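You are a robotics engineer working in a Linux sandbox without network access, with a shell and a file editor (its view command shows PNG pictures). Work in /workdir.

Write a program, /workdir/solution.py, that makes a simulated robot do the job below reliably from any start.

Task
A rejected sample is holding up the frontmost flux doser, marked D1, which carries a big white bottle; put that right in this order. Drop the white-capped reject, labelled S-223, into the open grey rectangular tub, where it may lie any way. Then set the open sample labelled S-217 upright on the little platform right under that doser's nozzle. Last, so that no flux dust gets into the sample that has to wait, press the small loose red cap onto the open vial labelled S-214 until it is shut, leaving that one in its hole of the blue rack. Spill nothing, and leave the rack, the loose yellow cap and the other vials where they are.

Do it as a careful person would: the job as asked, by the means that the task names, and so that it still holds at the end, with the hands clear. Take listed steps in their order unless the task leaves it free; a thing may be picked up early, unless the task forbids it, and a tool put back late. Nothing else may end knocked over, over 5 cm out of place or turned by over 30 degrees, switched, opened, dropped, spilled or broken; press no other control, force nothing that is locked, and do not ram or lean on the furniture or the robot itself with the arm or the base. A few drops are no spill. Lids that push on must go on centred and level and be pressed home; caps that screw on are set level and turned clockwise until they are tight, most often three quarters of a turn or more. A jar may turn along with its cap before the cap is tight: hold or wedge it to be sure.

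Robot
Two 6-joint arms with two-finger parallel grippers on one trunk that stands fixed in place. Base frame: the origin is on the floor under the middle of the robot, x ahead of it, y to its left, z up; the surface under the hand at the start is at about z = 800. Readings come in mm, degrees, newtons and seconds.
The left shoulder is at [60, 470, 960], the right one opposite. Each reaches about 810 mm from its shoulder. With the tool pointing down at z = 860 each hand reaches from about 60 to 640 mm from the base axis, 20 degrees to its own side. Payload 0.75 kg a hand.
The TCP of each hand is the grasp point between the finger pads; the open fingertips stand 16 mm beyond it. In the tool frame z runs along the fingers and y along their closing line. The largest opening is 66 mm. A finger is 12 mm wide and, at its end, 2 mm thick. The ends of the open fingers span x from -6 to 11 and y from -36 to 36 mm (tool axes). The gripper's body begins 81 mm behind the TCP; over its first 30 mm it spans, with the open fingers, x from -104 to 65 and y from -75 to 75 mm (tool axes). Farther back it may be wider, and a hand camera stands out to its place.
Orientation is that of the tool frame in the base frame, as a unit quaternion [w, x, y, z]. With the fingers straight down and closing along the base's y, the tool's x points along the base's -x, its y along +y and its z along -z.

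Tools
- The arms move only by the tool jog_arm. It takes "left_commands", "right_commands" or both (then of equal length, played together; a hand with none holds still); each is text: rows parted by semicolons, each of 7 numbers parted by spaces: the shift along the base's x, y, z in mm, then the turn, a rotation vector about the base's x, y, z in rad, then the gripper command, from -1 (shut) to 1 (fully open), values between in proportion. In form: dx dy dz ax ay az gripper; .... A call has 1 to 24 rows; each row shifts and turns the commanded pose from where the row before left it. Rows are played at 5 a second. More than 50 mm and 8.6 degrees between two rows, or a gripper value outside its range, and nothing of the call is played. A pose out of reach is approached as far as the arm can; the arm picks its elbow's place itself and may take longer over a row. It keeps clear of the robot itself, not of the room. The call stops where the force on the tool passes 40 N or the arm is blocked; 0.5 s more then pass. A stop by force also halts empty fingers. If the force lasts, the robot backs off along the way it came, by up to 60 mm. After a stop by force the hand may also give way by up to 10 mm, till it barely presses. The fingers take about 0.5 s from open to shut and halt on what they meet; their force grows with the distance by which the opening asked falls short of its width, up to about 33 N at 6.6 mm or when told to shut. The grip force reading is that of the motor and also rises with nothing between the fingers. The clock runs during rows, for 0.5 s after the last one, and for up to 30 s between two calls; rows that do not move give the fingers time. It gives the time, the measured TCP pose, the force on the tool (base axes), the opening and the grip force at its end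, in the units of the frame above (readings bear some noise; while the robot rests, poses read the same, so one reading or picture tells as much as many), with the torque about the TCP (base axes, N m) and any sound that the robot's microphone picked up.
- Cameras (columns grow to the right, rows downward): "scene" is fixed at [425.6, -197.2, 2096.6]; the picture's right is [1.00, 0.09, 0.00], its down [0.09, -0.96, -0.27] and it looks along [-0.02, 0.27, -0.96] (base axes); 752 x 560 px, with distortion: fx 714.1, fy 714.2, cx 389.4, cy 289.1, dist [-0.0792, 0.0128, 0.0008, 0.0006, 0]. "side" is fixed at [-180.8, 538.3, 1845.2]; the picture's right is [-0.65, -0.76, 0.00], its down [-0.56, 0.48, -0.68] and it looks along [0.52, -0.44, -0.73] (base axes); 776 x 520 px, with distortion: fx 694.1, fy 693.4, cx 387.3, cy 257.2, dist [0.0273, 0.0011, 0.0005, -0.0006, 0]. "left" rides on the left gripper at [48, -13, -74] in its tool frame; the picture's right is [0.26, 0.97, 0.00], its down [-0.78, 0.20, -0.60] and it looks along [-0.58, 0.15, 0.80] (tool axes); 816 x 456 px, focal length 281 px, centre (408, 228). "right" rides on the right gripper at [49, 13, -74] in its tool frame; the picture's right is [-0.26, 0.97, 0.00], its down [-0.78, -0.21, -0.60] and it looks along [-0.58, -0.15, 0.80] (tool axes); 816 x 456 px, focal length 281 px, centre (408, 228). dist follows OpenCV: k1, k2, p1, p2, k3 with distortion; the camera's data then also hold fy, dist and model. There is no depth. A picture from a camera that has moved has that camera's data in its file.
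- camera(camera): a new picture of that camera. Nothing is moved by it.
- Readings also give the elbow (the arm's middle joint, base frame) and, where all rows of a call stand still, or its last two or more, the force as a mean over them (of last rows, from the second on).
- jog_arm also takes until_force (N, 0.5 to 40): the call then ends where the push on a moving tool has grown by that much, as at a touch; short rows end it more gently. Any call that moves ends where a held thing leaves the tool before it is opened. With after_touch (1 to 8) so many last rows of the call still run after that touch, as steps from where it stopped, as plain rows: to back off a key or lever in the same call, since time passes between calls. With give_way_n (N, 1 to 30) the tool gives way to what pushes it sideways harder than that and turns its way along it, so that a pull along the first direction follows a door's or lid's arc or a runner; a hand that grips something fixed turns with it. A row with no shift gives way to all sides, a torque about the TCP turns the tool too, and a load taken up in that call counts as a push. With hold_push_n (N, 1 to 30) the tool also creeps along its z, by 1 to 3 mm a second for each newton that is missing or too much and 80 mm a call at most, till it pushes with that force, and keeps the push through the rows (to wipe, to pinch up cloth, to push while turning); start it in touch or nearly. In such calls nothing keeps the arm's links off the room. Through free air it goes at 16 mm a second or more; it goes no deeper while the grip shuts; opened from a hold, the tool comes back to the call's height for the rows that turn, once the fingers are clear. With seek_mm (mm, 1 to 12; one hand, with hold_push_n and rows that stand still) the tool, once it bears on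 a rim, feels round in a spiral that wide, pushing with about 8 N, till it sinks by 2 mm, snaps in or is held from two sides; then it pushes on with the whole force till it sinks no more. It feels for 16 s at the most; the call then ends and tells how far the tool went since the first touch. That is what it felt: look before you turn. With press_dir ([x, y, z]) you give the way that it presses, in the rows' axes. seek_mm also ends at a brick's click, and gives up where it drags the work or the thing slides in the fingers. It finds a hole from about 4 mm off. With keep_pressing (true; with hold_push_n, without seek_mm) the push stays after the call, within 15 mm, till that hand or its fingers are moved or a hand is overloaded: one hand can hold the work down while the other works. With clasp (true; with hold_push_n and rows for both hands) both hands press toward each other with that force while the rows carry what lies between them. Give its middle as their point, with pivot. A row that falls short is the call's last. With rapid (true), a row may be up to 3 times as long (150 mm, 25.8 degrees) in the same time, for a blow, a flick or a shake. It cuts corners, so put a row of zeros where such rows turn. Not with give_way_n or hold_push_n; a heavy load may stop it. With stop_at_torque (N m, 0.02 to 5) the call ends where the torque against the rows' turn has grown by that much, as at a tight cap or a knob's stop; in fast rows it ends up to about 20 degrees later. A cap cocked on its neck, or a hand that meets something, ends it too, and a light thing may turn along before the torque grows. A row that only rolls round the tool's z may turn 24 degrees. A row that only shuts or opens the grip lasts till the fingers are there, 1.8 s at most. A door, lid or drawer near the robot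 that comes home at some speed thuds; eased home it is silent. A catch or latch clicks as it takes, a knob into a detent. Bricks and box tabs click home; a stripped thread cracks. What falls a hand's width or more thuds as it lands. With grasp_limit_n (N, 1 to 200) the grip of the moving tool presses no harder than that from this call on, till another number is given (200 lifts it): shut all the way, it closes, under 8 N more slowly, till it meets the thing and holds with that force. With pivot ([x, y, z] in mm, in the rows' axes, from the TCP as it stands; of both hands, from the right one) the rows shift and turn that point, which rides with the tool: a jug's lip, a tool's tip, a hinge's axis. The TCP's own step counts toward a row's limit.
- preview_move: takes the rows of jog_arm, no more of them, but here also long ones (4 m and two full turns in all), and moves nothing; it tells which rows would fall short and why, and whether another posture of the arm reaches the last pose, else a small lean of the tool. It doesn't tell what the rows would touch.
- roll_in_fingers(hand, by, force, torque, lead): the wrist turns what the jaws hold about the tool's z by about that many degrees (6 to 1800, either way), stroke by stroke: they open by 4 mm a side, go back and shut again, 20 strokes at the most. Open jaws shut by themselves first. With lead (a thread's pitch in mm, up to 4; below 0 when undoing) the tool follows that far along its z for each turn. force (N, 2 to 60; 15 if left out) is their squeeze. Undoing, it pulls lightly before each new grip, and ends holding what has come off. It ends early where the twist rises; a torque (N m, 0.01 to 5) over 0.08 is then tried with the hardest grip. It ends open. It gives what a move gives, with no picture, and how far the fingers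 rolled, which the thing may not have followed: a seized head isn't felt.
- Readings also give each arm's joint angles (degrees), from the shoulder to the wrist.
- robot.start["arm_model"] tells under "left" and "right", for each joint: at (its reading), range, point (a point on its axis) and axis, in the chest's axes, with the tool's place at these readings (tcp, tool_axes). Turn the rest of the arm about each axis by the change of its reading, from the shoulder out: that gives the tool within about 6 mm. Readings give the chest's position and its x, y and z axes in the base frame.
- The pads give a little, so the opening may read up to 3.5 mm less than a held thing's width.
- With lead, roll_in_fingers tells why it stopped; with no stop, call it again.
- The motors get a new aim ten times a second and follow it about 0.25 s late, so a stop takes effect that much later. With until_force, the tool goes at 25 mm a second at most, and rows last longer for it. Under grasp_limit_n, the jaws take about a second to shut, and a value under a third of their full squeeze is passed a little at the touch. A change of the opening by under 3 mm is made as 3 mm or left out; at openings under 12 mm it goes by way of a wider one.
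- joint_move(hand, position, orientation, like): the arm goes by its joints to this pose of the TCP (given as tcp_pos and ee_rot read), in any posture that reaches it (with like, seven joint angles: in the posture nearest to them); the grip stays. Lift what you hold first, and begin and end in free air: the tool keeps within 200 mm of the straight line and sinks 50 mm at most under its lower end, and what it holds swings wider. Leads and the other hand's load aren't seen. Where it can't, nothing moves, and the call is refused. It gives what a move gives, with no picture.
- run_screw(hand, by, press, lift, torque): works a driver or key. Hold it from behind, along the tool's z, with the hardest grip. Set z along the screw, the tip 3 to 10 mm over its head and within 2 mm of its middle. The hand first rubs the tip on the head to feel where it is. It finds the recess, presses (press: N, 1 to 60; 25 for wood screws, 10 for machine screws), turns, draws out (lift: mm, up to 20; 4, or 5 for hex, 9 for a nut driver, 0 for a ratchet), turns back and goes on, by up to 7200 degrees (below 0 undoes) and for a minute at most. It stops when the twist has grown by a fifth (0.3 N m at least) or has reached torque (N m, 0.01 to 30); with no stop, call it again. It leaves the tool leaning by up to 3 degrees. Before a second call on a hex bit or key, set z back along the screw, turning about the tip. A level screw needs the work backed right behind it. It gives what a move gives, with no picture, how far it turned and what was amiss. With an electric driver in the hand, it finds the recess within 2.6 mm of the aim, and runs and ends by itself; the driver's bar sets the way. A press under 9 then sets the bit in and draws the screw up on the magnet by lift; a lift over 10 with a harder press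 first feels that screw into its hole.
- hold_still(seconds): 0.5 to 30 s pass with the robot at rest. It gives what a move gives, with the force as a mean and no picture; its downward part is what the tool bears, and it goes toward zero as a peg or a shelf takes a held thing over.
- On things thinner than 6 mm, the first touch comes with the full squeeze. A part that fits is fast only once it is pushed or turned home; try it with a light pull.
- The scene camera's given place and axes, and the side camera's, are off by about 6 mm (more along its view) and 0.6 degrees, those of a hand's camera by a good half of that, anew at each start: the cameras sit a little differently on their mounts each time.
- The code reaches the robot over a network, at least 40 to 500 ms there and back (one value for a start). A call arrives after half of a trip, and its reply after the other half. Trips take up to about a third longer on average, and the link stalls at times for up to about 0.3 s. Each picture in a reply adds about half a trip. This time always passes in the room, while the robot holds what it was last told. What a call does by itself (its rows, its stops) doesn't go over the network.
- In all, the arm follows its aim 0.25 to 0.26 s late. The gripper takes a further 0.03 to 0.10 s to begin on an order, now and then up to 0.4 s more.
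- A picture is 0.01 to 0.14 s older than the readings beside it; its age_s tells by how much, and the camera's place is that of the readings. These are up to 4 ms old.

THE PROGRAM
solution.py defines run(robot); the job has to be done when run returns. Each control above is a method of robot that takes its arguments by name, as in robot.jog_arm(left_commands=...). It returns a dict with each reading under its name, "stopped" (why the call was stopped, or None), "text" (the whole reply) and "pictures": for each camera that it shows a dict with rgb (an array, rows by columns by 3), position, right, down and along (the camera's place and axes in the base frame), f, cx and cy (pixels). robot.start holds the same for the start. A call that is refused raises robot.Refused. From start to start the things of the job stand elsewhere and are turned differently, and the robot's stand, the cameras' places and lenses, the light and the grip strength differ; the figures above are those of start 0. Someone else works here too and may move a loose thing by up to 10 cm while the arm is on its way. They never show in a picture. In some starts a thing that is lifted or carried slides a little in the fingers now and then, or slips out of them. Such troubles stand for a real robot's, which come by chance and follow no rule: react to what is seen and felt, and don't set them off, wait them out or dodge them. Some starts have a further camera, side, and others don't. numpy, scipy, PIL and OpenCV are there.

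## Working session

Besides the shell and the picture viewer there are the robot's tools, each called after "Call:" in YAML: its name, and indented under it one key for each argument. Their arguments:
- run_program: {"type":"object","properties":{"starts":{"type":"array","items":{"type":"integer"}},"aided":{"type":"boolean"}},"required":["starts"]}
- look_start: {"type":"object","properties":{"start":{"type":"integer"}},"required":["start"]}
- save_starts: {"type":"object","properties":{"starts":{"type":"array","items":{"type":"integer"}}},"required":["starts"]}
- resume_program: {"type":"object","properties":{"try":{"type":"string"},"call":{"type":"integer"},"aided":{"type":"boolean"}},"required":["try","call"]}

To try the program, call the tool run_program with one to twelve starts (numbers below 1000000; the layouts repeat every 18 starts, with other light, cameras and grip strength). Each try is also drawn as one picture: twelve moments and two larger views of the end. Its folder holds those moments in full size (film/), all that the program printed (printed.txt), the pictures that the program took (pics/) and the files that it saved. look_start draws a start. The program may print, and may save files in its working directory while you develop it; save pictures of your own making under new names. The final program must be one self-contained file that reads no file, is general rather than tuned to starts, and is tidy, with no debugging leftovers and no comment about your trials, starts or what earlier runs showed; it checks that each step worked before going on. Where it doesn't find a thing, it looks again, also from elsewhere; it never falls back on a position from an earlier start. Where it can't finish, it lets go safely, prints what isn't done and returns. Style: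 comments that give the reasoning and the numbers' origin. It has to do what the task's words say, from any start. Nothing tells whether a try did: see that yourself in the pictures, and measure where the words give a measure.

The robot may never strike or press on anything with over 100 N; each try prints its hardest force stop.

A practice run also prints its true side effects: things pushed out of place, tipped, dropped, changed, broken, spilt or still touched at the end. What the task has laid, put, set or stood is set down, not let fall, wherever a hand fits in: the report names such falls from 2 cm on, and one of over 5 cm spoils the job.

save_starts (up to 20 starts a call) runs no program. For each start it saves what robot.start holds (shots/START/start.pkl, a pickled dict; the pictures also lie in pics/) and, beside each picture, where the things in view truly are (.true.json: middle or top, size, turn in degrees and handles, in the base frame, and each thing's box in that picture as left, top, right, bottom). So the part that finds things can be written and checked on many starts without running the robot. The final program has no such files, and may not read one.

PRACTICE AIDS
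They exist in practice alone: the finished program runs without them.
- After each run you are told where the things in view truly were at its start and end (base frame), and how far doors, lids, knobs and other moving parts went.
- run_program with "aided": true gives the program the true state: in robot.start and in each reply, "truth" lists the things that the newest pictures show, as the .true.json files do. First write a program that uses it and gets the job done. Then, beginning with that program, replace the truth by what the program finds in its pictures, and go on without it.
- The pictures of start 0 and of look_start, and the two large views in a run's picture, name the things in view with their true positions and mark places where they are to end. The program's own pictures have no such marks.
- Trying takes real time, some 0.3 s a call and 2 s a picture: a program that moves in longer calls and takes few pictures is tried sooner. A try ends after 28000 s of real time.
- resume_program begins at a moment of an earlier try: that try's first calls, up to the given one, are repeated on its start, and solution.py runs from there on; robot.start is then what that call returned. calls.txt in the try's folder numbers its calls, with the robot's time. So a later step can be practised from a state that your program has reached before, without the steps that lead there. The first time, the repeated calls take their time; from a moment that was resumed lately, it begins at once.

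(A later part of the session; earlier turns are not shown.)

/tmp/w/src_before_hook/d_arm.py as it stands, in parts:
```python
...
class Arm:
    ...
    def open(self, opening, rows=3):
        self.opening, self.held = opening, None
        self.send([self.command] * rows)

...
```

```bash
cd /workdir; sed -n 400,702p src/e_job.py
```

```text
        if self.left.held:
            self.drop_reject()
        if self.look_for("S-223"):
            self.reject_is_out = False  # the cup is the one place left
            raise Again("S-223 is not seen in the tub")
        if self.fallen:
            top, turn = self.fallen
            if turn[2, 2] > 0.5:
                self.take_standing_reject(top)
            else:
                self.take_lying_reject(top, turn[:, 2])
            raise Again("S-223 has fallen beside the tub")

    # --- step 2: S-217 ---

    def fetch_sample(self):
        """Take S-217 from the side, as the doser needs. Where the tub or the panel is in the way
        of that, first move it to a free spot with a grasp from above."""
        for _ in range(3):
            self.survey("the tub", "S-217")
            free, plan = self.vial_grasp("S-217", self.sample, SIDE_PITCH, enough=35)
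            note("side plan", free, plan[0])  # DBG
            if free > 18:
                return self.take_vial("S-217", self.sample, rim_outline, plan)
            free, plan = max((self.vial_grasp("S-217", self.sample, pitch) for pitch in (90, 75, 60)),
                             key=lambda grasp: min(grasp[0], 15))
            note("steep plan", free, plan[0])  # DBG
            if free < 0:
                break
            self.take_vial("S-217", self.sample, rim_outline, plan)
            self.gauge(self.left, self.look(self.left), rim_outline, [(12, 10)], 0.8)
            self.set_down(self.left,
                          lambda spot: self.vial_grasp("S-217", spot + UP * VIAL_H, SIDE_PITCH, enough=45)[0] > 40)
        raise Stuck("there is no room to take S-217")

    def seat_sample(self):
        """The vial has to pass between the cup's edge and the nozzle, with 6 mm to spare above and
        below, and then down into a bore that is 3 mm wider on each side."""
        arm, held, seat = self.left, self.left.held, self.machine.origin + UP * SEAT_Z
        azimuth = self.doser_azimuth(48, held.pitch)

        def over_seat(height, back=0.0):
            return held.upright(seat + UP * height - heading(azimuth) * back, azimuth)

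        def foot_from_seat():
            self.gauge(arm, self.fix_on_doser(0.25, needed=False), rim_outline, [(8, 5), (22, 25)], 0.7)
            note("  miss", arm.in_room(held.foot) - seat, truly(arm, "sample vial", seat))  # DBG
            return arm.in_room(held.foot) - seat

        self.back_out(arm)
        arm.travel(self.room, over_seat(21, 70))
        self.fix_on_doser(0.35, extra=15)
        for _ in range(8):
            arm.way_out = [over_seat(21, 45)]
            self.back_out(arm)
            if abs(foot_from_seat()[2] - 21) > 4:
                continue
            if not 10 < held.pitch < 31:  # beyond that the hand meets the barrel, or the arm the mixer
                self.set_down(arm)
                raise Again("S-217 has turned in the fingers")
            arm.way_out = [over_seat(21, 45), over_seat(21)]
            # Stopping just short lets the joints go on in the same direction, which keeps them exact.
            arm.slide(over_seat(21, 1.5), 8)
            if np.hypot(*foot_from_seat()[:2]) > 4.5:
                continue
            way_down = np.r_[between(arm.here, over_seat(17), 1.5, 1), eased(over_seat(17), over_seat(-4), 4)]
            arm.follow(way_down, touch=True)
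            if foot_from_seat()[2] < 5:
                break
            arm.slide(over_seat(20), 6)  # it stands on the cup's edge
        else:
            raise Again("S-217 does not go into the cup")
        arm.relax()
        arm.open(50, 4)
        self.sample_is_set = True
        arm.way_out = [shifted(arm.here, UP * 4 - heading(azimuth) * 55)]
        self.back_out(arm)
        return self.fix_on_doser(0.3)

    def set_sample(self):
        """The step is only done once S-217's rim is seen where it is when the vial stands in the cup."""
        if self.sample_is_set:
            picture = self.view_doser()
        else:
            if not self.left.held:
                self.fetch_sample()
            picture = self.seat_sample()
        if not self.stands_in_cup(picture, rim_outline, VIAL_H, 0.65):
            raise Again("S-217 is not seen under the nozzle")

    # --- step 3: the cap ---

    def cap_grasp(self, cap, pitches):
        """(clearance, poses) of the best grasp on the cap at this place, and of the way down."""
        options = grid(np.arange(-60, 91, 5), pitches)
        plans = [[aimed(at_height(cap, BENCH_Z + up), azimuth, pitch, FINGERTIP) for up in (2, 22, 70)]
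                 for azimuth, pitch in options]
        outward = bearing(cap - self.right.link.shoulder)
        awkward = np.abs(options[:, 0] - outward) * 0.05 + (options[:, 1] - CAP_PITCH) * 2
        return self.right.best(self.room, plans, ["bench"], awkward, gap=56)

    def take_cap(self):
        """Take it between the very fingertips, which leaves its underside free for the vial's rim."""
        arm = self.right
        free, (grasp, hover, view) = self.cap_grasp(self.cap, [CAP_PITCH, 78, 90])
        note("cap plan", free, grasp)  # DBG
        if free < -5:
            raise Stuck("there is no room to take the red cap")
        arm.open(56, 1)
        arm.travel(self.room, view)
        self.sight(arm, cap_outline, self.cap, 0.7, "the red cap")
        arm.slide(hover)
        self.sight(arm, cap_outline, self.cap, 0.7, "the red cap")
        arm.way_out = [view]
        arm.slide(shifted(grasp, UP * 5), 6)
        arm.settle(1.2)
        # The cap is only 8 mm high, so the fingertips go down onto the bench. Then the push is
        # taken off them, so that they can slide shut.
        arm.slide(shifted(grasp, -UP * 4), 4, touch=True)
        arm.unload()
        arm.grasp("the red cap", at_height(self.cap, BENCH_Z), 2 * CAP_R, CAP_H)
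        # They still drag a little, which shifts hand and cap; against the dark bench it shows well by how much.
        share, top = locate(self.look(arm), cap_outline, arm.in_room(arm.held.top), 8)
        note("  cap in hand", arm.held.top, share, arm.in_hand(top), "F", arm.force)  # DBG
        if share > 0.7:
            arm.held.foot = arm.in_hand(top) - arm.held.axis * CAP_H
        self.back_out(arm)
        if grasp[4] > CAP_PITCH:  # a steeper hand may not reach the rack
            raise Again("the red cap has to be moved to a free spot first")

    def rack_azimuth(self):
        """Diagonally to the rack's rows the fingers pass between the neighbouring vials."""
        options = self.machine.yaw + np.array([45, 35, 55, 25, 0, -45, 90])
        plans = [[aimed(self.waiting + UP * up, azimuth, CAP_PITCH - lean, FINGERTIP)
                  for up, lean in ((55, 0), (-5, 0), (-5, CAP_LEAN))] for azimuth in options]
        free, plan = self.right.best(self.room, plans, ["rack"], np.arange(len(options)) * 2, gap=46)
        note("rack plan", free, plan[1])  # DBG
        if free < 5:
            raise Stuck("S-214 is out of reach")
        return plan[0, 3]

    def fix_on_rack(self):
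        """One rim could be taken for its neighbour, 42 mm on, but the pattern of them all cannot."""
        arm, azimuth, middles = self.right, self.rack_azimuth(), self.rims - self.waiting
        view = self.rims.mean(0) + UP * 85 - heading(azimuth) * 30  # they show between picture's edge and fingertips
        arm.travel(self.room, aimed(view, azimuth, CAP_PITCH, FINGERTIP))
        self.sight(arm, lambda eye: rims_outline(eye, middles), self.waiting, 0.6, "the rack", extra=20)

    def cap_has_slid(self):
        """A slide down the fingers shows across the line of sight, where a picture is good to 0.5 mm."""
        arm = self.right
        picture, expected = self.look(arm), arm.in_room(arm.held.top)
        share, top = locate(picture, cap_outline, expected, 7)
        level = picture.pos + (top - picture.pos) * apart(expected, picture.pos) / apart(top, picture.pos)
        note("  watch", share, "slid %.1f" % (expected - level)[2], top - expected)  # DBG
        return share > 0.6 and level[2] < expected[2] - 1.6

    def carry_cap(self, goal):
        """The fingertips overlap it by only 5 mm, and it must not fall among the vials. So it is
        watched on its way, and if it slides while the bench is nearer than the goal, taken anew."""
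        arm = self.right
        for corner in arm.route(self.room, goal):
            for pose in between(arm.here, corner, 50, 20):
                if apart(arm.tcp, goal) > 45 and self.cap_has_slid():
                    raise Again("the red cap slides out of the fingers")
                arm.slide(pose, 25)

    def lay_cap_on(self):
        """Held level, the cap has only 1.3 mm of play round the rim. So it is put on leaning, with its
        near edge down beside the vial, and pushed on till that edge meets the glass. This allows
        for 3 mm of error, as the vial gives way in its hole. Let go, the far edge drops into place."""
        arm, held, rim = self.right, self.right.held, self.waiting
        azimuth = self.rack_azimuth()

        def over_rim(height, ahead=0.0):
            return aimed(rim + UP * height + heading(azimuth) * ahead, azimuth, held.pitch - CAP_LEAN, held.foot)

        self.carry_cap(held.upright(rim + UP * 45, azimuth))
        self.sight(arm, rim_outline, rim, 0.6, "S-214")
        arm.way_out = [arm.pose]
        arm.slide(over_rim(25, -5.5), 8)
        picture = self.sight(arm, rim_outline, rim, 0.4, "S-214")
        self.gauge(arm, picture, cap_outline, [(6, 10), (12, 25)], 0.7)
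        rim = rim + heading(azimuth) * BIAS[0] + heading(azimuth + 90) * BIAS[1] + UP * BIAS[2]  # DBG
        arm.slide(over_rim(10, -5.5), 6)
        arm.settle(1.2, 4, tries=4)
        note(" settled", arm.in_room(held.foot) - rim, truly(arm, "vial cap", rim), truly(arm, "sample vial", rim))  # DBG
        arm.slide(over_rim(-1, -5.5), 3, touch=True)
        note(" down", arm.in_room(held.foot) - rim, truly(arm, "vial cap", rim), truly(arm, "sample vial", rim))  # DBG
        for ahead in (2.3, 3.5, 5):  # friction may hold the hand back
            arm.slide(over_rim(-1, ahead), 2, touch=True)
            note(" hooked", arm.in_room(held.foot) - rim, truly(arm, "vial cap", rim), truly(arm, "sample vial", rim))  # DBG
            if (arm.in_room(held.foot) - rim) @ heading(azimuth) > 1.2:
                break
        arm.open(44, 4)
        self.cap_is_on = True
        arm.slide(held.upright(self.waiting + UP * 25, azimuth))

    def take_cap_off(self, top):
        arm = self.right
        azimuth, pitch = arm.pose[3:]
        arm.open(50)
        arm.slide(aimed(top + UP * 4, azimuth, pitch, FINGERTIP), 6)
        arm.settle(1.2, 4, tries=3)
        arm.slide(aimed(top - UP * 7, azimuth, pitch, FINGERTIP), 3)
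        arm.grasp("the red cap", top - UP * CAP_H, 2 * CAP_R, CAP_H)
        self.cap_is_on = False

    def see_cap_on(self):
        """(whether it lies level and centred, the middle of its top) of the cap on S-214."""
        expected = self.waiting + UP * (CAP_LID + 0.5)
        picture = self.look(self.right)
        share, top = locate(picture, cap_outline, expected, 7)
        # Caught on the rim at one side it leans by about 9 degrees, and its outline seems 4.5 mm higher.
        # Either measure may be off by half of that, so their mean decides.
        askew = (lean_of(picture, cap_outline, top) / 9 + abs(top[2] - expected[2]) / 4.5) / 2
        note("  cap lies", share, top - expected, truly(self.right, "vial cap", expected), "askew", float(askew))  # DBG
        if share > 0.6 and apart(top, expected) < 5 and askew < 0.58:
            return True, top
        caps = [cap for cap, size in picture.blobs("red", COLOURED, expected[2] + 2)
                if size > 25 and apart(cap, expected) < 15]
        if not caps:
            self.cap_is_on = self.right.snapped = False
            raise Again("the cap has not stayed on S-214")
        return False, caps[0]

    def press_cap(self):
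        """Press the cap's middle with the shut fingertips; it snaps home at about 22 N."""
        arm, rim = self.right, self.waiting
        azimuth, pitch = arm.pose[3:]

        def over(point):
            return aimed(point, azimuth, pitch, FINGER_EDGE)

        for most in (30, 36, 36, None):
            level, top = self.see_cap_on()
            arm.way_out = [over(rim + UP * 55)]
            if arm.snapped:
                return
            if not level:  # pressing would push it into the vial's mouth
                self.take_cap_off(top)
                raise Again("the cap lies askew")
            if most:
                arm.open(0)
                arm.slide(over(top + UP * 5), 6)
                arm.settle(1.2, 4, tries=4)
                arm.slide(over(top - UP * 3), 3, touch=True)
                arm.press(FINGER_EDGE, most)
                arm.slide(over(rim + UP * 28))
                arm.open(50)
        raise Stuck("the cap does not snap on")

    def shut_waiting(self):
        """The step is only done once the cap is heard to snap and is seen on the vial."""
        arm = self.right
        if arm.held:  # after any trouble its hold is in doubt; only a grasp on the bench gives a known one
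            self.set_down(arm, lambda spot: self.cap_grasp(spot, [CAP_PITCH])[0] > 24)
        self.survey("S-214", "the red cap")
        arm.open(56, 1)
        self.fix_on_rack()
        if self.cap_is_on:
            arm.slide(aimed(self.waiting + UP * 28, *arm.pose[3:], FINGER_EDGE))
        else:
            self.take_cap()
            self.lay_cap_on()
        self.press_cap()

    # --- the whole ---

    def attempt(self, step):
        for _ in range(ATTEMPTS):
            try:
                return step()
            except Again as trouble:
                reason = str(trouble)
                note("AGAIN", reason, self.left.gap, self.right.gap)  # DBG
        raise Stuck(reason)

    def withdraw(self, arm):
        """Stand down what the hand still holds, and take it out of the way."""
        if arm.held:
            self.set_down(arm)
        self.park(arm)


def run(robot):
    job = Job(robot)
    job.left.anchor()
    job.right.anchor()
    steps = [("drop S-223 into the tub", job.remove_reject), ("set S-217 under D1's nozzle", job.set_sample),
             ("shut S-214 with the red cap", job.shut_waiting)]
    try:
        while steps:
            job.attempt(steps[0][1])
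            del steps[0]
        print("Done.")
    except (Stuck, robot.Refused) as trouble:
        print("Stopped: %s. Not done: %s." % (trouble, "; ".join(name for name, _ in steps)))
    for arm in (job.left, job.right):
        try:
            job.attempt(lambda: job.withdraw(arm))
        except (Stuck, robot.Refused) as trouble:
            print("The %s arm stays where it is: %s." % (arm.hand, trouble))
```

```bash
cd /workdir; ls runs/066_start525025; tail -50 runs/066_start525025/calls.txt | cut -c1-170; python3 - <<'E'
from PIL import Image
import glob
d='runs/066_start525025/pics/'
n=['093_right','096_right','099_right','108_right','111_right','113_right','115_right','117_right','119_right','122_right','134_right']
W=Image.new('RGB',(3*612,4*342))
for i,k in enumerate(n):
    W.paste(Image.open(d+k+'.png').resize((612,342)),((i%3)*612,(i//3)*342))
W.save('view/a.png')
E
```

```text
calls.txt
film
film.png
pics
printed.txt
solution.py
62 139.2 s camera
63 143.1 s jog_arm
64 143.3 s camera
65 144.9 s jog_arm
66 146.6 s jog_arm
67 149.9 s jog_arm
68 150.2 s camera
69 156.6 s jog_arm
70 156.8 s camera
71 160.9 s jog_arm
72 166.2 s jog_arm
73 166.4 s camera
74 170.3 s jog_arm
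75 174.6 s jog_arm
76 174.8 s camera
77 177.8 s jog_arm
78 178.1 s camera
79 180.6 s jog_arm
80 184.3 s jog_arm
81 188.0 s jog_arm
82 189.9 s jog_arm
83 191.1 s jog_arm
84 192.4 s jog_arm
85 194.1 s jog_arm
86 194.3 s camera
87 197.9 s jog_arm
88 198.3 s camera
89 200.5 s jog_arm
90 200.7 s camera
91 203.5 s jog_arm
92 203.7 s camera
93 205.9 s jog_arm
94 206.1 s camera
95 208.3 s jog_arm
96 208.5 s camera
97 210.7 s jog_arm
98 210.9 s camera
99 213.8 s jog_arm
100 214.8 s joint_move
101 215.7 s joint_move
102 217.4 s jog_arm
103 220.1 s jog_arm
104 225.7 s jog_arm
105 226.8 s jog_arm
106 227.0 s camera
107 231.2 s jog_arm
108 236.6 s jog_arm
109 236.8 s camera
110 243.2 s jog_arm
111 244.2 s jog_arm
```

View /workdir/view/a.png

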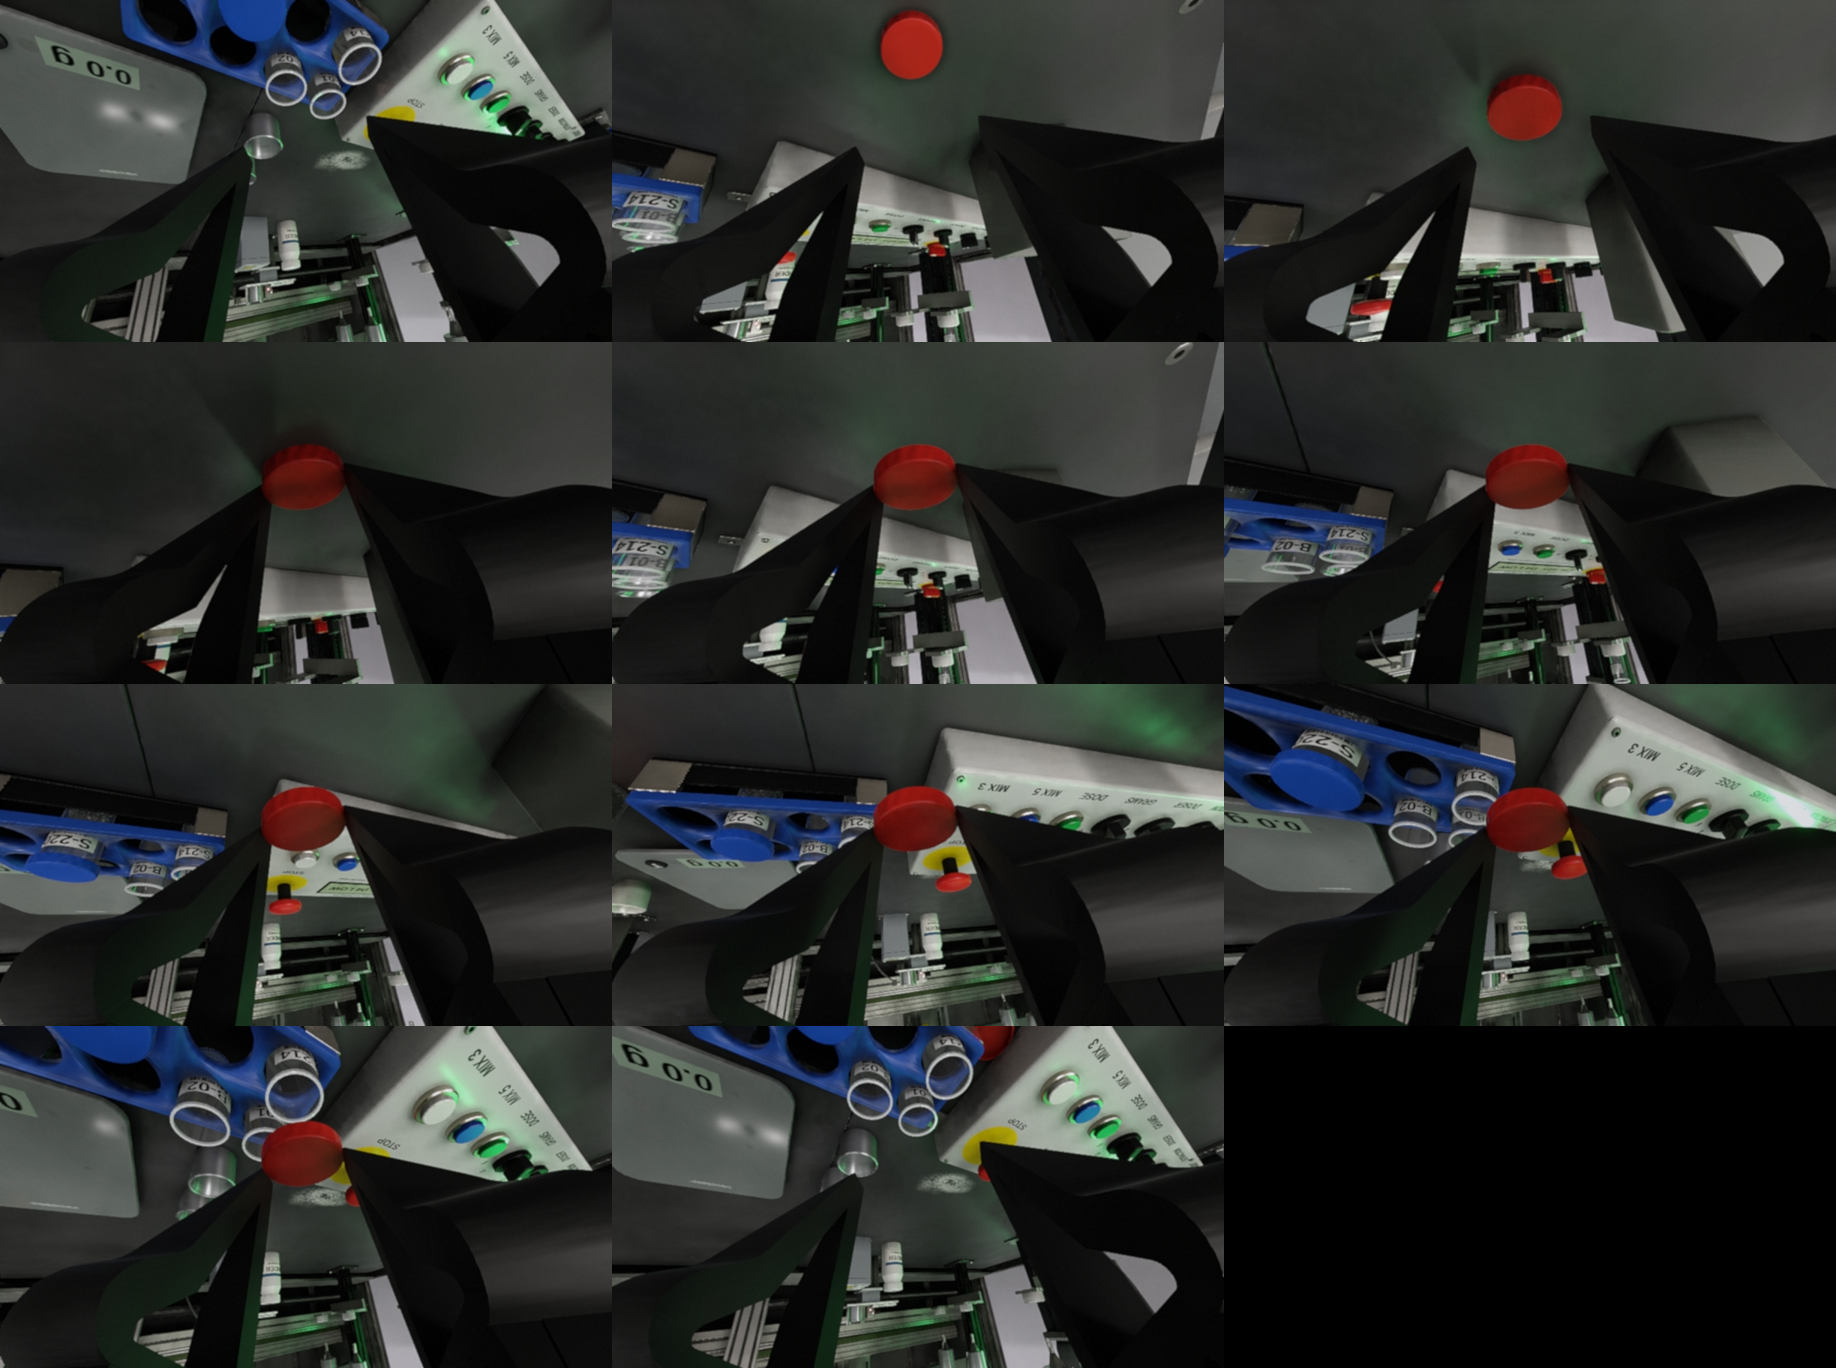

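View /workdir/runs/066_start525025/film.png

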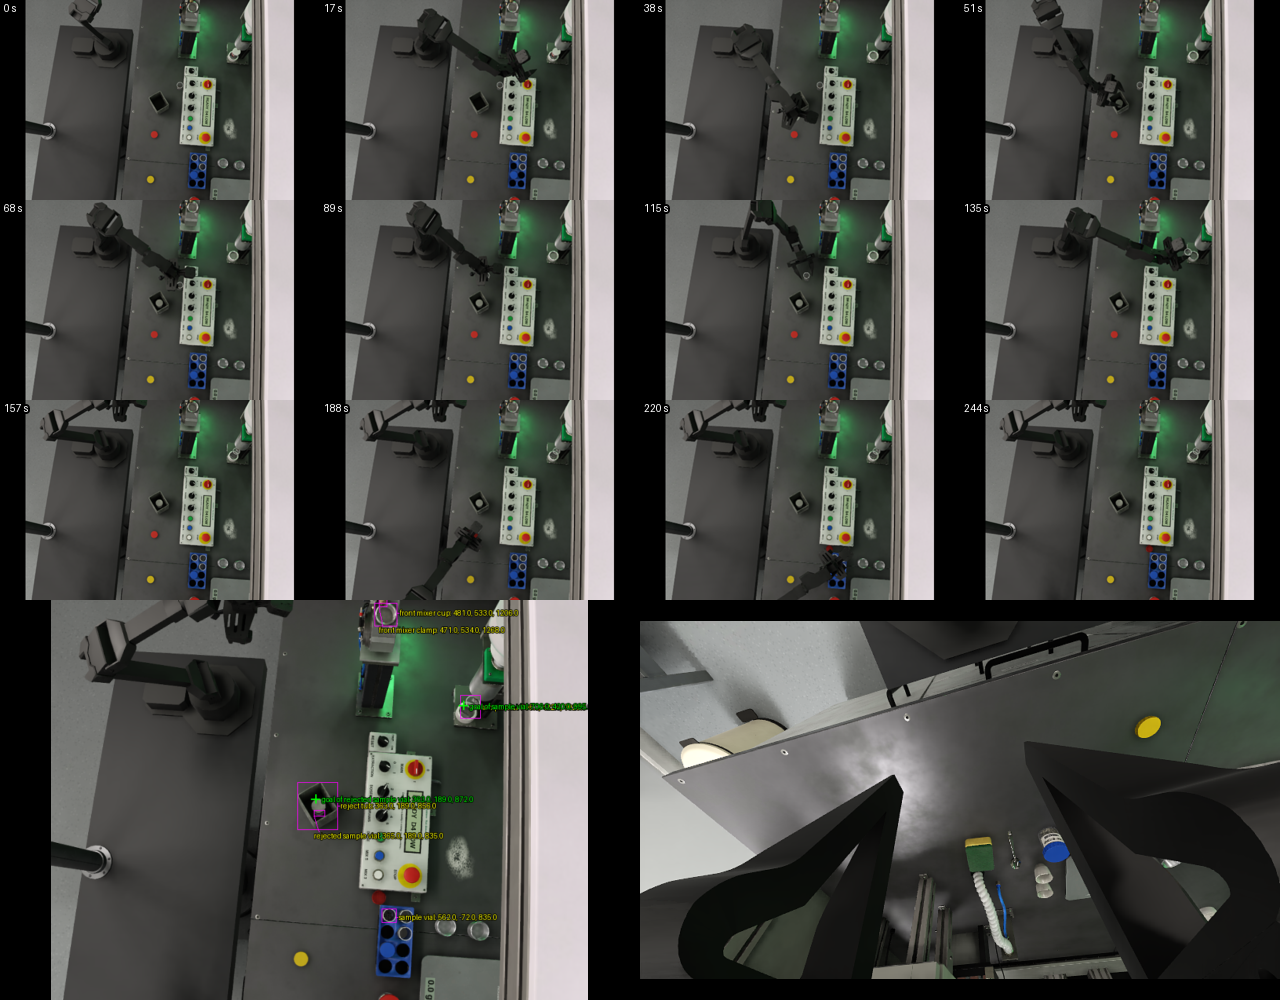

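```bash
cd /workdir; cat src/d_arm.py
```

```text
# ---------------------------------------------------------------------------
# The arms
# ---------------------------------------------------------------------------
# A pose is (x, y, z, azimuth, pitch) in mm and degrees: the TCP, the compass direction in
# which the fingers lean, and how far they point down. They always close on the level.
def pose_of(point, azimuth, pitch):
    return np.r_[point, azimuth, pitch].astype(float)


def shifted(pose, by):
    return pose + np.r_[by, 0, 0]


def tool_axes(pose):
    return about(2, np.radians(pose[..., 3])) @ about(1, np.radians(pose[..., 4] + 90))


def aimed(point, azimuth, pitch, held):
    """The pose that puts a place on the tool (held, in tool axes) at this point."""
    pose = pose_of(point, azimuth, pitch)
    return shifted(pose, -tool_axes(pose) @ held)


def between(a, b, mm, degrees):
    """Poses from just after a up to b, in steps no longer than these."""
    n = int(max(np.linalg.norm((b - a)[:3]) / mm, np.hypot(*(b - a)[3:]) / degrees)) + 1
    return a + (b - a) * np.arange(1, n + 1)[:, None] / n


def eased(a, b, mm):
    """Like between, with the last step split in three that get shorter."""
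    poses = np.r_[[a], between(a, b, mm, mm / 4)]
    return np.r_[poses[1:-1], b + (poses[-2] - b) * np.array([[0.4], [0.12], [0]])]


class Linkage:
    """One arm's geometry, taken from the robot's own arm model.

    Joints, in radians: base, shoulder, elbow, forearm roll, wrist pitch, wrist roll.
    """
    # Plans keep within these angles: 5 degrees or more inside the joints' ends, and 14 degrees
    # from a straight elbow or wrist, near which small moves of the tool need large ones of the joints.
    LOW, HIGH = np.radians([[-150, -80, 14, -170, 14, -170], [150, 78, 138, 170, 121, 170]])

    def __init__(self, start, hand):
        model = start["arm_model"][hand]
        points = np.array(model["point"], float)
        self.shoulder = np.array(start["chest position"]) + points[1]
        self.upper = np.linalg.norm(points[3] - points[1])
        self.fore = np.linalg.norm(points[5] - points[3])
        self.hand = np.linalg.norm(np.array(model["tcp"]) - points[5])

    def forward(self, q):
        """(elbow, wrist, TCP, tool axes) for joints q."""
        base = about(2, q[..., 0])
        elbow = self.shoulder + (base @ about(1, q[..., 1]))[..., 2] * self.upper
        forearm = base @ about(1, q[..., 1] + q[..., 2] - np.pi / 2)
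        wrist = elbow + forearm[..., 0] * self.fore
        axes = forearm @ about(0, q[..., 3]) @ about(1, q[..., 4]) @ about(0, q[..., 5]) @ about(1, np.pi / 2)
        return elbow, wrist, wrist + axes[..., 2] * self.hand, axes

    def inverse(self, tcp, axes):
        """Joints with the elbow up and the wrist bent forward; the elbow is straight beyond reach."""
        w = tcp - axes[..., 2] * self.hand - self.shoulder
        d = np.linalg.norm(w, axis=-1)
        a, b = self.upper, self.fore
        base = np.arctan2(w[..., 1], w[..., 0])
        shoulder = np.arccos(w[..., 2] / d) - np.arccos(np.clip((a * a + d * d - b * b) / (2 * a * d), -1, 1))
        elbow = np.pi - np.arccos(np.clip((a * a + b * b - d * d) / (2 * a * b), -1, 1))
        forearm = about(2, base) @ about(1, shoulder + elbow - np.pi / 2)
        m = np.swapaxes(forearm, -1, -2) @ axes @ about(1, -np.pi / 2)
        return np.stack([base, shoulder, elbow, np.arctan2(m[..., 1, 0], -m[..., 2, 0]),
                         np.arccos(np.clip(m[..., 0, 0], -1, 1)), np.arctan2(m[..., 0, 1], m[..., 0, 2])], -1)

    def levers(self, q):
        """The TCP's shift per radian of each joint, as columns."""
        return (self.forward(q + np.eye(6) * 1e-5)[2] - self.forward(q)[2]).T * 1e5

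    def torques(self, q, point, force):
        """The joints' torques (N m) that make the place `point` of the tool push with this force."""
        _, _, tcp, axes = self.forward(np.r_[[q], q + np.eye(6) * 1e-5])
        places = tcp + axes @ point
        return (places[1:] - places[0]) @ force * 100

    def slack(self, q):
        """Degrees left to the nearest of the joints' limits or, if they are fewer, the millimetres to
        spare over the trunk's plate (x under 88, z under 882), from which the robot keeps the wrist 55 mm."""
        over_trunk = np.linalg.norm(np.maximum(self.forward(q)[1][..., ::2] - [88, 882], 0), axis=-1) - 55
        return np.minimum(np.degrees(np.minimum(q - self.LOW, self.HIGH - q)).min(-1), over_trunk)


def hand_hull(gap):
    """Points on the hand's outside in tool axes: (body, fingers). The sizes are those of the
    robot's description, and for the parts behind it as measured in the fixed cameras."""
    rail = grid([-26, 30], span(75, 18.75), [-108, -76])
    wrist = grid([-25, 25], [-32, 0, 32], [-215, -190, -165, -140, -115])
    bracket = np.array([(x, y, z) for y in (-23, 0, 23)
                        for x, z in ((-88, -92), (-106, -112), (-106, -132), (-75, -150), (-55, -112))])
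    camera = grid([40, 65], [-26, 0, 26], [-95, -72])
    fingers = np.array([(x * side, (gap / 2 + y) * hand, z) for side in (-1, 1) for hand in (-1, 1)
                        for x, y, z in ((6, 2, 16), (11, 7, -6), (19, 15, -32), (28, 24, -58), (28, 0, -58))])
    return np.r_[rail, wrist, bracket, camera], fingers


class Room:
    """The obstacles, as upright boxes."""

    def __init__(self):
        self.boxes = {}

    def put_machine(self, machine):
        for name, (x0, x1, y0, y1, bottom, top) in FIXED_BOXES.items():
            middle = machine.to_world([(x0 + x1) / 2, (y0 + y1) / 2, 0])
            self.put(name, middle, machine.yaw, x1 - x0, y1 - y0, top, bottom)

    def put(self, name, middle, yaw, length, width, top, bottom=BENCH_Z):
        self.boxes[name] = (at_height(middle, (top + bottom) / 2), about(2, np.radians(yaw)),
                            np.array([length, width, top - bottom]) / 2)

    def distance(self, points, ignore=()):
        """From each point to the nearest box; below 0 inside one, and 120 at most."""
        nearest = np.full(points.shape[:-1], np.inf)
        flat = points.reshape(-1, 3)
        low, high = flat.min(0), flat.max(0)
        for name, (middle, turn, half) in self.boxes.items():
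            extent = np.abs(turn) @ half + 120  # farther boxes do not matter
            if name in ignore or (middle + extent < low).any() or (middle - extent > high).any():
                continue
            over = np.abs((points - middle) @ turn) - half
            outside = np.sqrt((np.maximum(over, 0) ** 2).sum(-1))
            nearest = np.minimum(nearest, outside + np.minimum(over.max(-1), 0))
        return np.minimum(nearest, 120)


    """Something is not as expected: back off, look round anew and try the step again."""


class Stuck(Exception):
    """A step cannot be done."""


class Held:
    """A round thing in the fingers: the middle of its underside and its axis, in tool axes."""

    def __init__(self, name, width, height, foot, axis):
        self.name, self.width, self.height, self.foot, self.axis = name, width, height, foot, axis

    @property
    def top(self):
        return self.foot + self.axis * self.height

    @property
    def pitch(self):
        """The tool's pitch at which the thing is upright."""
        return float(np.degrees(np.arctan2(-self.axis[2], -self.axis[0])))

    def upright(self, foot, azimuth):
        """The pose that stands the thing upright on this point."""
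        return aimed(foot, azimuth, self.pitch, self.foot)

    def seen(self, top, axis, eye):
        """Weigh a picture's measure of the top and the axis against what was known.

        A picture is good to 0.3 mm across the line of sight, but only to 3 mm along it and to
        2 degrees. A firm hold is good to 1 mm; what slides in it goes mostly along its upright axis.
        """
        sight = (top - eye) / np.linalg.norm(top - eye)
        shift, turn = top - self.top, Rotation.align_vectors([axis], [self.axis])[0]
        turned = turn.magnitude() > np.radians(4.5)
        doubt = np.eye(3) * (4 if turned else 1) ** 2 + np.outer(self.axis, self.axis) * 2 ** 2
        if np.linalg.norm(np.cross(shift, sight)) > 2.5:
            doubt += np.eye(3) * 1.5 ** 2 + np.outer(self.axis, self.axis) * 8 ** 2
        top = self.top + doubt @ np.linalg.solve(doubt + np.eye(3) * 0.3 ** 2 + np.outer(sight, sight) * 3 ** 2, shift)
        self.axis = (turn ** (1.0 if turned else 0.3)).apply(self.axis)
        self.foot = top - self.axis * self.height

    def hull(self):
        frame = np.array([np.cross(self.axis, [0, 1, 0]), (0, 1, 0), self.axis])
        return self.foot + grid([-CAP_R, CAP_R], [-CAP_R, CAP_R], np.linspace(0, self.height, 3)) @ frame


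class Arm:
    """One arm: where its hand truly is, which ways are free, and how to get it there despite its soft joints."""

    # The joints' friction leaves each joint behind its command. Rows: moving down (-) and up (+)
    # in angle; in degrees, as measured in slow steps. The shoulder's share when it lifts the arm
    # grows with the reach, and is added in lag().
    LAG = np.radians([[-0.05, 0.0, -0.6, -0.15, -0.25, 0.0], [0.15, -0.1, -0.1, 0.15, 0.1, 0.15]])
    LIFT_LAG = np.radians(0.0048)  # per mm of reach
    STIFFNESS = np.array([170, 170, 330, 100, 110, 100])  # N m per rad, from pushes on the bench
    # The readings' errors are followed by a Kalman filter. Its state: the six joints' offsets
    # (degrees), then a shift (mm) and a turn (degrees) for the rest, which is mostly the fixed
    # camera's error. These are their spreads before anything has been seen.
    FIRST_DOUBT = np.array([0.8, 0.6, 0.8, 2.4, 1.5, 2.2, 10, 10, 4, 0.3, 0.3, 0.5])
    OPEN = 66.0

    def __init__(self, robot, hand):
        self.robot, self.hand, self.other = robot, hand, None
        self.link = Linkage(robot.start, hand)
        self.errors, self.doubt = np.zeros(12), np.diag(self.FIRST_DOUBT ** 2)
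        self.learnt = np.zeros((2, 6))  # what this arm's lag has beyond LAG
        self.rising = np.ones(6, int)
        self.opening = self.OPEN
        self.held = None
        self.way_out = []  # poses that lead back into free air, the first one last
        self.mounts = []  # the camera's errors of place, as pictures of the fingers have shown them
        self.snapped = False
        self.read(robot.start)
        self.last_look = self.q
        self.command = self.q  # the joint angles that the robot aims at
        self.pose = pose_of(self.tcp, bearing(self.axes[:, 1]) - 90, 90)
        self.gauge_camera(robot.start["pictures"][hand])

    def read(self, reply):
        w, x, y, z = reply[self.hand + "_ee_rot"]
        self.read_tcp = np.array(reply[self.hand + "_tcp_pos"], float)
        self.read_axes = Rotation.from_quat([x, y, z, w]).as_matrix()
        self.q = self.link.inverse(self.read_tcp, self.read_axes)
        self.read_joints = list(reply[self.hand + "_joint angles"])
        self.gap = reply[self.hand + "_finger_gap"]
        self.force = np.array(reply[self.hand + "_wrist_force"], float)
        self.snapped |= any("heard" in line and "snap" in line for line in reply["text"].splitlines())
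        self.reply = reply  # DBG

    def true_pose(self, errors):
        """(TCP, tool axes) if the readings have these errors."""
        tcp, axes = self.link.forward(self.q + np.radians(errors[..., :6]))[2:]
        return tcp + errors[..., 6:9], Rotation.from_rotvec(errors[..., 9:], degrees=True).as_matrix() @ axes

    def joints(self, poses):
        """The joints' readings at which the tool truly has these poses."""
        turn = Rotation.from_rotvec(self.errors[9:], degrees=True).as_matrix()
        q = self.link.inverse(poses[..., :3] - self.errors[6:9], turn.T @ tool_axes(poses))
        return q - np.radians(self.errors[:6])

    @property
    def tcp(self):
        return self.true_pose(self.errors)[0]

    @property
    def axes(self):
        return self.true_pose(self.errors)[1]

    @property
    def here(self):
        """The pose that the hand is at."""
        azimuth = self.pose[3] + (bearing(self.axes[:, 1]) - 90 - self.pose[3] + 180) % 360 - 180
        fingers = self.axes[:, 2]
        return pose_of(self.tcp, azimuth, np.degrees(np.arctan2(-fingers[2], fingers @ heading(azimuth))))

    def in_room(self, place):
        return self.tcp + self.axes @ place

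    def in_hand(self, point):
        return self.axes.T @ (point - self.tcp)

    # --- seeing ---

    def slopes(self):
        """How the TCP (rows 0 to 2) and the tool's turn (rows 3 to 5) change with each of the errors."""
        tcp, axes = self.true_pose(self.errors + np.eye(12) * 1e-3)
        return np.c_[tcp - self.tcp, Rotation.from_matrix(axes @ self.axes.T).as_rotvec(degrees=True)].T * 1e3

    def believe(self, slopes, surprise, noise, gate=np.inf):
        """Take a measurement into the filter, unless it is more than `gate` spreads off."""
        inverse = np.linalg.inv(slopes @ self.doubt @ slopes.T + np.eye(3) * noise ** 2)
        if surprise @ inverse @ surprise > gate ** 2:
            return False
        gain = self.doubt @ slopes.T @ inverse
        self.errors, self.doubt = self.errors + gain @ surprise, self.doubt - gain @ slopes @ self.doubt
        return True

    def unsettle(self, mm, degrees):
        """Grow less sure of the hand's place and turn. Heights are known better than the rest."""
        self.doubt = self.doubt + np.diag(np.r_[np.zeros(6), mm, mm, 0.6 * mm, degrees, degrees, degrees] ** 2)

    def spread(self):
        """How far the TCP may be from where it is believed, in mm (one standard deviation)."""
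        slopes = self.slopes()[:3]
        return float(np.sqrt(np.linalg.eigvalsh(slopes @ self.doubt @ slopes.T).max()))

    def gauge_camera(self, data):
        """The camera sits some millimetres off its given place: the open fingers show how."""
        if self.gap > 45 and len(self.mounts) < 7:
            picture = Picture(data)
            picture.pos = self.read_axes.T @ (picture.pos - self.read_tcp)
            picture.axes = self.read_axes.T @ picture.axes
            share, offset = locate(picture, lambda eye: finger_outline(self.gap), np.zeros(3), 10)
            note("    fingers", self.hand, share, offset)  # DBG
            if share > 0.8:
                self.mounts.append(offset)

    def look(self, bench_yaw):
        """A picture from this hand, with the camera's true place and axes."""
        data = self.robot.camera(camera=self.hand)["pictures"][self.hand]
        self.gauge_camera(data)
        picture = Picture(data)
        # Joint offsets leave some 4 mm and a quarter of a degree unexplained after a long move.
        moved = min(np.degrees(np.linalg.norm(self.q - self.last_look)), 60)
        self.unsettle(0.5 + 0.06 * moved, 0.03 + 0.004 * moved)
        self.last_look = self.q
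        turn = picture.true_turn(bench_yaw)
        if turn is not None:
            surprise = Rotation.from_matrix(turn @ self.read_axes @ self.axes.T).as_rotvec(degrees=True)
< truncated lines 308-310 >
...g, it is true
        mount = np.median(self.mounts, 0) if self.mounts else 0
        picture.pos = self.in_room(self.read_axes.T @ (picture.pos - self.read_tcp) - mount)
        picture.axes = self.axes @ self.read_axes.T @ picture.axes
        note("    turn", None if turn is None else surprise)  # DBG
        keep(picture, self, bench_yaw)  # DBG
        return picture

    def fix(self, picture, by):
        """The picture showed a thing of known place so far off: the hand is the other way."""
        eye, axes = self.in_hand(picture.pos), self.axes.T @ picture.axes
        self.believe(self.slopes()[:3], -by, 0.2)
        picture.pos, picture.axes = self.in_room(eye), self.axes @ axes
        note("    fix", by, "errors", self.errors)  # DBG

    # --- planning ---

    def clearance(self, room, poses, ignore=(), fingers=True, gap=None, leeway=0.0):
        """For each pose, the least distance of arm, hand and load from the obstacles;
        under -50 where the pose lies beyond the arm's limits by more than the leeway."""
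        q = self.joints(poses)
        elbow, wrist = (p + self.errors[6:9] for p in self.link.forward(q + np.radians(self.errors[:6]))[:2])
        # Balls along the links: (share of the link, radius).
        upper, fore = np.array([(0.5, 30), (0.75, 30), (1, 52)]), np.array(
            [(0.15, 48), (0.3, 42), (0.45, 22), (0.6, 22), (0.72, 34), (0.86, 38), (1, 38)])
        balls = np.concatenate([a[..., None, :] + (b - a)[..., None, :] * parts[:, :1] for a, b, parts in
                                ((self.link.shoulder + 0 * elbow, elbow, upper), (elbow, wrist, fore))], -2)
        body, tips = hand_hull(max(self.gap, self.opening) if gap is None else gap)
        hull = np.vstack([body] + [tips] * fingers + ([self.held.hull()] if fingers and self.held else []))
        hull = poses[..., None, :3] + hull @ np.swapaxes(tool_axes(poses), -1, -2)
        radii = np.r_[upper[:, 1], fore[:, 1], np.zeros(hull.shape[-2])]
        points = np.concatenate([balls, hull], -2)
        free = room.distance(points, ignore)
        if "bench" not in ignore:
            free = np.minimum(free, points[..., 2] - BENCH_Z)
        slack = self.link.slack(q) + leeway
        return np.where(slack < 0, slack - 50, (free - radii).min(-1))

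    def best(self, room, plans, ignore=(), cost=0.0, enough=25.0, **hull):
        """(clearance, plan) of the best of these plans, each a list of poses. Clearance counts up to
        `enough`, and distance from the joints' limits up to 20 degrees; `cost` is taken off, in mm."""
        plans = np.array(plans)
        free = self.clearance(room, plans, ignore, **hull).min(1)
        slack = self.link.slack(self.joints(plans)).min(1)
        k = (np.minimum(free, enough) + 0.4 * np.minimum(slack, 20) - cost).argmax()
        return float(free[k]), plans[k]

    def route(self, room, goal, margin=40.0):
        """Corners of a short way to the goal that keeps the margin where it can."""
        start = self.here
        leeway = max(1 - self.link.slack(self.joints(start)), 0)  # the arm may stand beyond the limits of the plans
        ends = np.minimum(self.clearance(room, np.array([start, goal]), leeway=leeway), margin)

        def cost(a, b):
            """A straight move's length in steps, and more where it passes closer than the margin."""
            poses = between(a, b, 15, 5)
            # Near either end no more room can be asked for than there is at that end.
            from_ends = np.linalg.norm(poses[:, None, :3] - [start[:3], goal[:3]], axis=2)
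            wanted = np.minimum(margin, (ends - 2 + 0.25 * from_ends).min(1))
            free = self.clearance(room, poses, leeway=leeway)
            jumps = np.abs(np.diff(self.joints(np.r_[[a], poses]), axis=0)).max() > 0.6
            if jumps or (free < np.minimum(wanted, 12)).any() or (free < -50).any():
                return np.inf
            return len(poses) + (np.maximum(wanted - free, 0) ** 2).sum() / 25

        direct = cost(start, goal)
        if direct < len(between(start, goal, 15, 5)) + 2:
            return [goal]
        # Otherwise search a graph of free poses scattered round both ends, and above them.
        random = np.random.default_rng(0)
        nodes = start + (goal - start) * random.choice([0, 0, 0.25, 0.5, 0.75, 1, 1], (900, 1))
        size = random.uniform(0.1, 1, (900, 1))
        nodes += size * random.uniform([-220, -220, -30, -50, -25], [120, 220, 380, 50, 25], (900, 5))
        if self.held:  # it keeps its lean
            nodes[:, 4] = np.clip(nodes[:, 4], *sorted((start[4], goal[4])))
        raised = [shifted(end, UP * h) for end in (start, goal) for h in (50, 100, 170)]
        nodes = np.r_[raised, nodes]
        nodes = np.r_[[start, goal], nodes[self.clearance(room, nodes) > 0.7 * margin][:130]]
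        # Edges start at their bare length and are only checked once a shortest way uses them.
        steps = np.abs(nodes[:, None] - nodes)
        costs = np.maximum(np.linalg.norm(steps[..., :3], axis=2) / 15, np.hypot(steps[..., 3], steps[..., 4]) / 5)
        costs += np.maximum(np.abs(self.joints(nodes)[:, None] - self.joints(nodes)).max(2) - 3.3, 0) * 1e3 + 1
        checked = {}
        best = (direct, [goal])
        for _ in range(1500):
            before = dijkstra(costs, indices=0, return_predecessors=True)[1]
            way = [1]
            while way[0] > 0:
                way.insert(0, before[way[0]])
            if way[0] < 0:
                break
            edges = list(zip(way, way[1:]))
            if sum(costs[e] for e in edges) * 1.25 >= best[0]:
                break
            for i, j in edges:
                if (i, j) not in checked:
                    checked[i, j] = costs[i, j] = cost(nodes[i], nodes[j]) + 1
            total = sum(costs[e] for e in edges)
            if total < best[0]:
                best = (total, list(nodes[way[1:]]))
        if not np.isfinite(best[0]):
            raise Stuck("the %s arm finds no free way" % self.hand)
        return best[1]

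    # --- moving ---

    def lag(self, q, rising):
        """By how much each joint's command has to lead it, as it moves up (1) or down (0) in angle."""
        lag = (self.LAG + self.learnt)[rising, np.arange(6)]
        if not rising[1]:
            lag[1] -= self.LIFT_LAG * apart(self.link.forward(q)[2], self.link.shoulder)
        return lag

    def rows(self, commands):
        """These joint commands as rows of jog_arm, each with the command that it ends at."""
        rows, last = [], self.command
        for q in commands:
            (p0, p1), (r0, r1) = self.link.forward(np.array([last, q]))[2:]
            shift, turn = p1 - p0, Rotation.from_matrix(r1 @ r0.T).as_rotvec()
            n = int(max(np.linalg.norm(shift) / 48, np.linalg.norm(turn) / 0.145)) + 1  # the limits of a row
            text = " ".join("%.5f" % v for v in (*shift / n, *turn / n, 2 * self.opening / self.OPEN - 1))
            rows += [(text, last + (q - last) * (k + 1) / n) for k in range(n)]
            last = q
        return rows

    def anchor(self):
        """Make the robot's command known. Rows only shift it, and at the start and after a stop it
        lies up to a centimetre from the readings; a joint move to the present pose pins it."""
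        self.command = self.q + self.resting(self.q)
        tcp, axes = self.link.forward(self.command)[2:]
        x, y, z, w = Rotation.from_matrix(axes).as_quat().tolist()
        try:
            self.read(self.robot.joint_move(hand=self.hand, position=tcp.tolist(), orientation=[w, x, y, z],
                                            like=self.read_joints))
        except self.robot.Refused:
            note("REFUSED anchor")  # DBG
            pass  # then the offset is learnt along with the lag

    def send(self, commands):
        """Play these joint commands. Returns why the robot stopped early, or None."""
        rows = self.rows(commands)
        for k in range(0, len(rows), 24):
            call = rows[k:k + 24]
            reply = self.robot.jog_arm(**{self.hand + "_commands": ";".join(text for text, _ in call)})
            self.read(reply)
            self.command = call[-1][1]
            trace(self, reply)  # DBG
            if reply["stopped"] or "out of reach" in reply["text"]:
                note("stopped", reply["stopped"], [l for l in reply["text"].splitlines() if "reach" in l])  # DBG
                self.other.read(reply)
                self.other.anchor()  # a stop resets the commands of both arms
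                self.anchor()
                return reply["stopped"] or "out of reach"
        return None

    def resting(self, q):
        """The lag in the middle of the friction's band, where the joints do not creep."""
        return (self.lag(q, np.zeros(6, int)) + self.lag(q, np.ones(6, int))) / 2

    def drive(self, path, learn=True):
        """Go through these joint angles with each joint's command led by its lag."""
        commands, last, rising = [], self.q, self.rising
        command, since = self.command, self.q  # since: where each joint last turned back
        for q in np.clip(path, self.link.LOW - 0.05, self.link.HIGH + 0.05):  # never to the joints' very ends
            moves = np.abs(q - last) > 0.0004
            now = np.where(moves, q > last, rising).astype(int)
            since = np.where(now != rising, last, since)
            if moves[1] and abs((last + self.lag(last, now) - command)[1]) > 0.012:
                # Take up the shoulder's wide band before the other joints set off.
                band = np.eye(6)[1] * (last + self.lag(last, now) - command)
                commands += [command + band * share for share in (0.65, 0.9)]
            rising, last = now, np.where(moves, q, last)
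            command = np.where(moves, q + self.lag(q, rising), command)
            commands.append(command)
        self.rising = rising
        stopped = self.send(commands + [command, command])  # the arm follows late, and swings in
        if learn and not stopped:
            self.learnt[rising, np.arange(6)] += 0.6 * np.where(np.abs(last - since) > 0.0004, last - self.q, 0)
            self.learnt = np.clip(self.learnt, -0.025, 0.025)
        return stopped

    def follow(self, poses, touch=False):
        """Go through these poses. Unless a touch is intended, a stop means that something is amiss."""
        self.pose = np.array(poses[-1], float)
        stopped = self.drive(self.joints(np.asarray(poses)), learn=not touch)
        note("    follow", self.hand, self.pose, "err", self.tcp - self.pose[:3], "F", self.force, "gap", self.gap)  # DBG
        self.check_hold()
        if stopped and not touch:
            raise Again(stopped)

    def slide(self, goal, step=12.0, touch=False):
        """A straight move that slows down at its end."""
        self.follow(eased(self.here, goal, step), touch)

    def settle(self, tolerance=1.0, rise=0.0, tries=8):
        """Close in on the present pose, on the level to the tolerance and in height to twice that.

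        In small steps the joints stick and then jump by half a degree, but after a run-up of a
        degree or so they land within about 0.5 mm of where they did before. So the three large
        joints repeat the same run-up with a corrected aim, while the wrist stays as it is.
        """
        inward = heading(bearing(self.link.shoulder - self.tcp))
        run_up = inward * 9 + np.cross(UP, inward) * 7 + UP * rise
        for left in range(tries, -1, -1):
            miss = self.pose[:3] - self.tcp
            near = max(np.hypot(miss[0], miss[1]), abs(miss[2]) / 2) < tolerance
            if near or not left:
                return near
            way = miss + run_up * np.array([[0.5], [1], [1], [0.7], [0.45], [0.25], [0.12], [0.04], [0]])
            steps = np.linalg.solve(self.link.levers(self.q)[:, :3], way.T).T
            stopped = self.drive(self.q + np.pad(steps, ((0, 0), (0, 3))))
            if stopped:
                raise Again(stopped)
            note("      trim", 3, "err", self.tcp - self.pose[:3])  # DBG

    def travel(self, room, goal, step=30.0):
        """Go round the obstacles, at 150 mm a second."""
        poses, last = [], self.here
        for corner in self.route(room, goal):
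            poses += list(eased(last, corner, step))  # slowing down keeps the corner sharp
            last = corner
        self.follow(poses)

    def relax(self):
        """Take off what the command presses beyond a touch; the joints' friction keeps the hand there."""
        self.send([self.q + self.resting(self.q)] * 2)

    def unload(self):
        """Like relax, but with the three bending joints near the end of their friction's band at
        which they would lift the hand, so that it rests with next to no weight."""
        lifting = self.lag(self.q, np.zeros(6, int)) * [0, 1, 1, 0, 1, 0]
        self.send([self.q + 0.3 * self.resting(self.q) + 0.7 * lifting] * 2)

    def press(self, place, most):
        """Push this place of the tool straight down, harder step by step, till something snaps,
        the force reads `most` or what is pushed gives way.

        The joints give like springs, the wrist most, so a command that just lies lower would also
        skid sideways. Each joint is led by the torque that the push asks of it instead.
        """
        base, spot, sideways = self.q + self.resting(self.q), self.in_room(place), np.zeros(3)
        for newtons in range(10, 57, 4):
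            lead = self.link.torques(self.q, place, sideways - UP * newtons) / self.STIFFNESS
            stopped = self.send([base + lead] * 2)
            sideways -= 0.8 * at_height(self.in_room(place) - spot, 0)  # newtons per mm of drift
            note("    press", newtons, "F", self.force, "drift", self.in_room(place) - spot, self.snapped, truly(self, "vial cap", spot))  # DBG
            if self.snapped or stopped or self.force[2] > most or self.in_room(place)[2] < spot[2] - 6:
                break
        self.relax()

    def open(self, opening, rows=3):
        self.opening, self.held = opening, None
        self.send([self.command] * rows)

    def grasp(self, name, foot, width, height):
        """Shut the fingers on an upright round thing that stands on this point; they centre it."""
        held = Held(name, width, height, self.in_hand(foot) * [1, 0, 1], self.axes.T @ UP)
        self.open(width + 8, 2)  # first most of the way, so that they do not knock it
        self.open(0, 4)
        self.held = held
        self.check_hold()

    def check_hold(self):
        """The fingers must stand apart by the held thing's width; their pads give by up to 3.5 mm."""
        if self.held and not -5 < self.gap - self.held.width < 2:
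            name = self.held.name
            self.open(self.held.width + 20)
            raise Again("%s is not in the fingers" % name)
```

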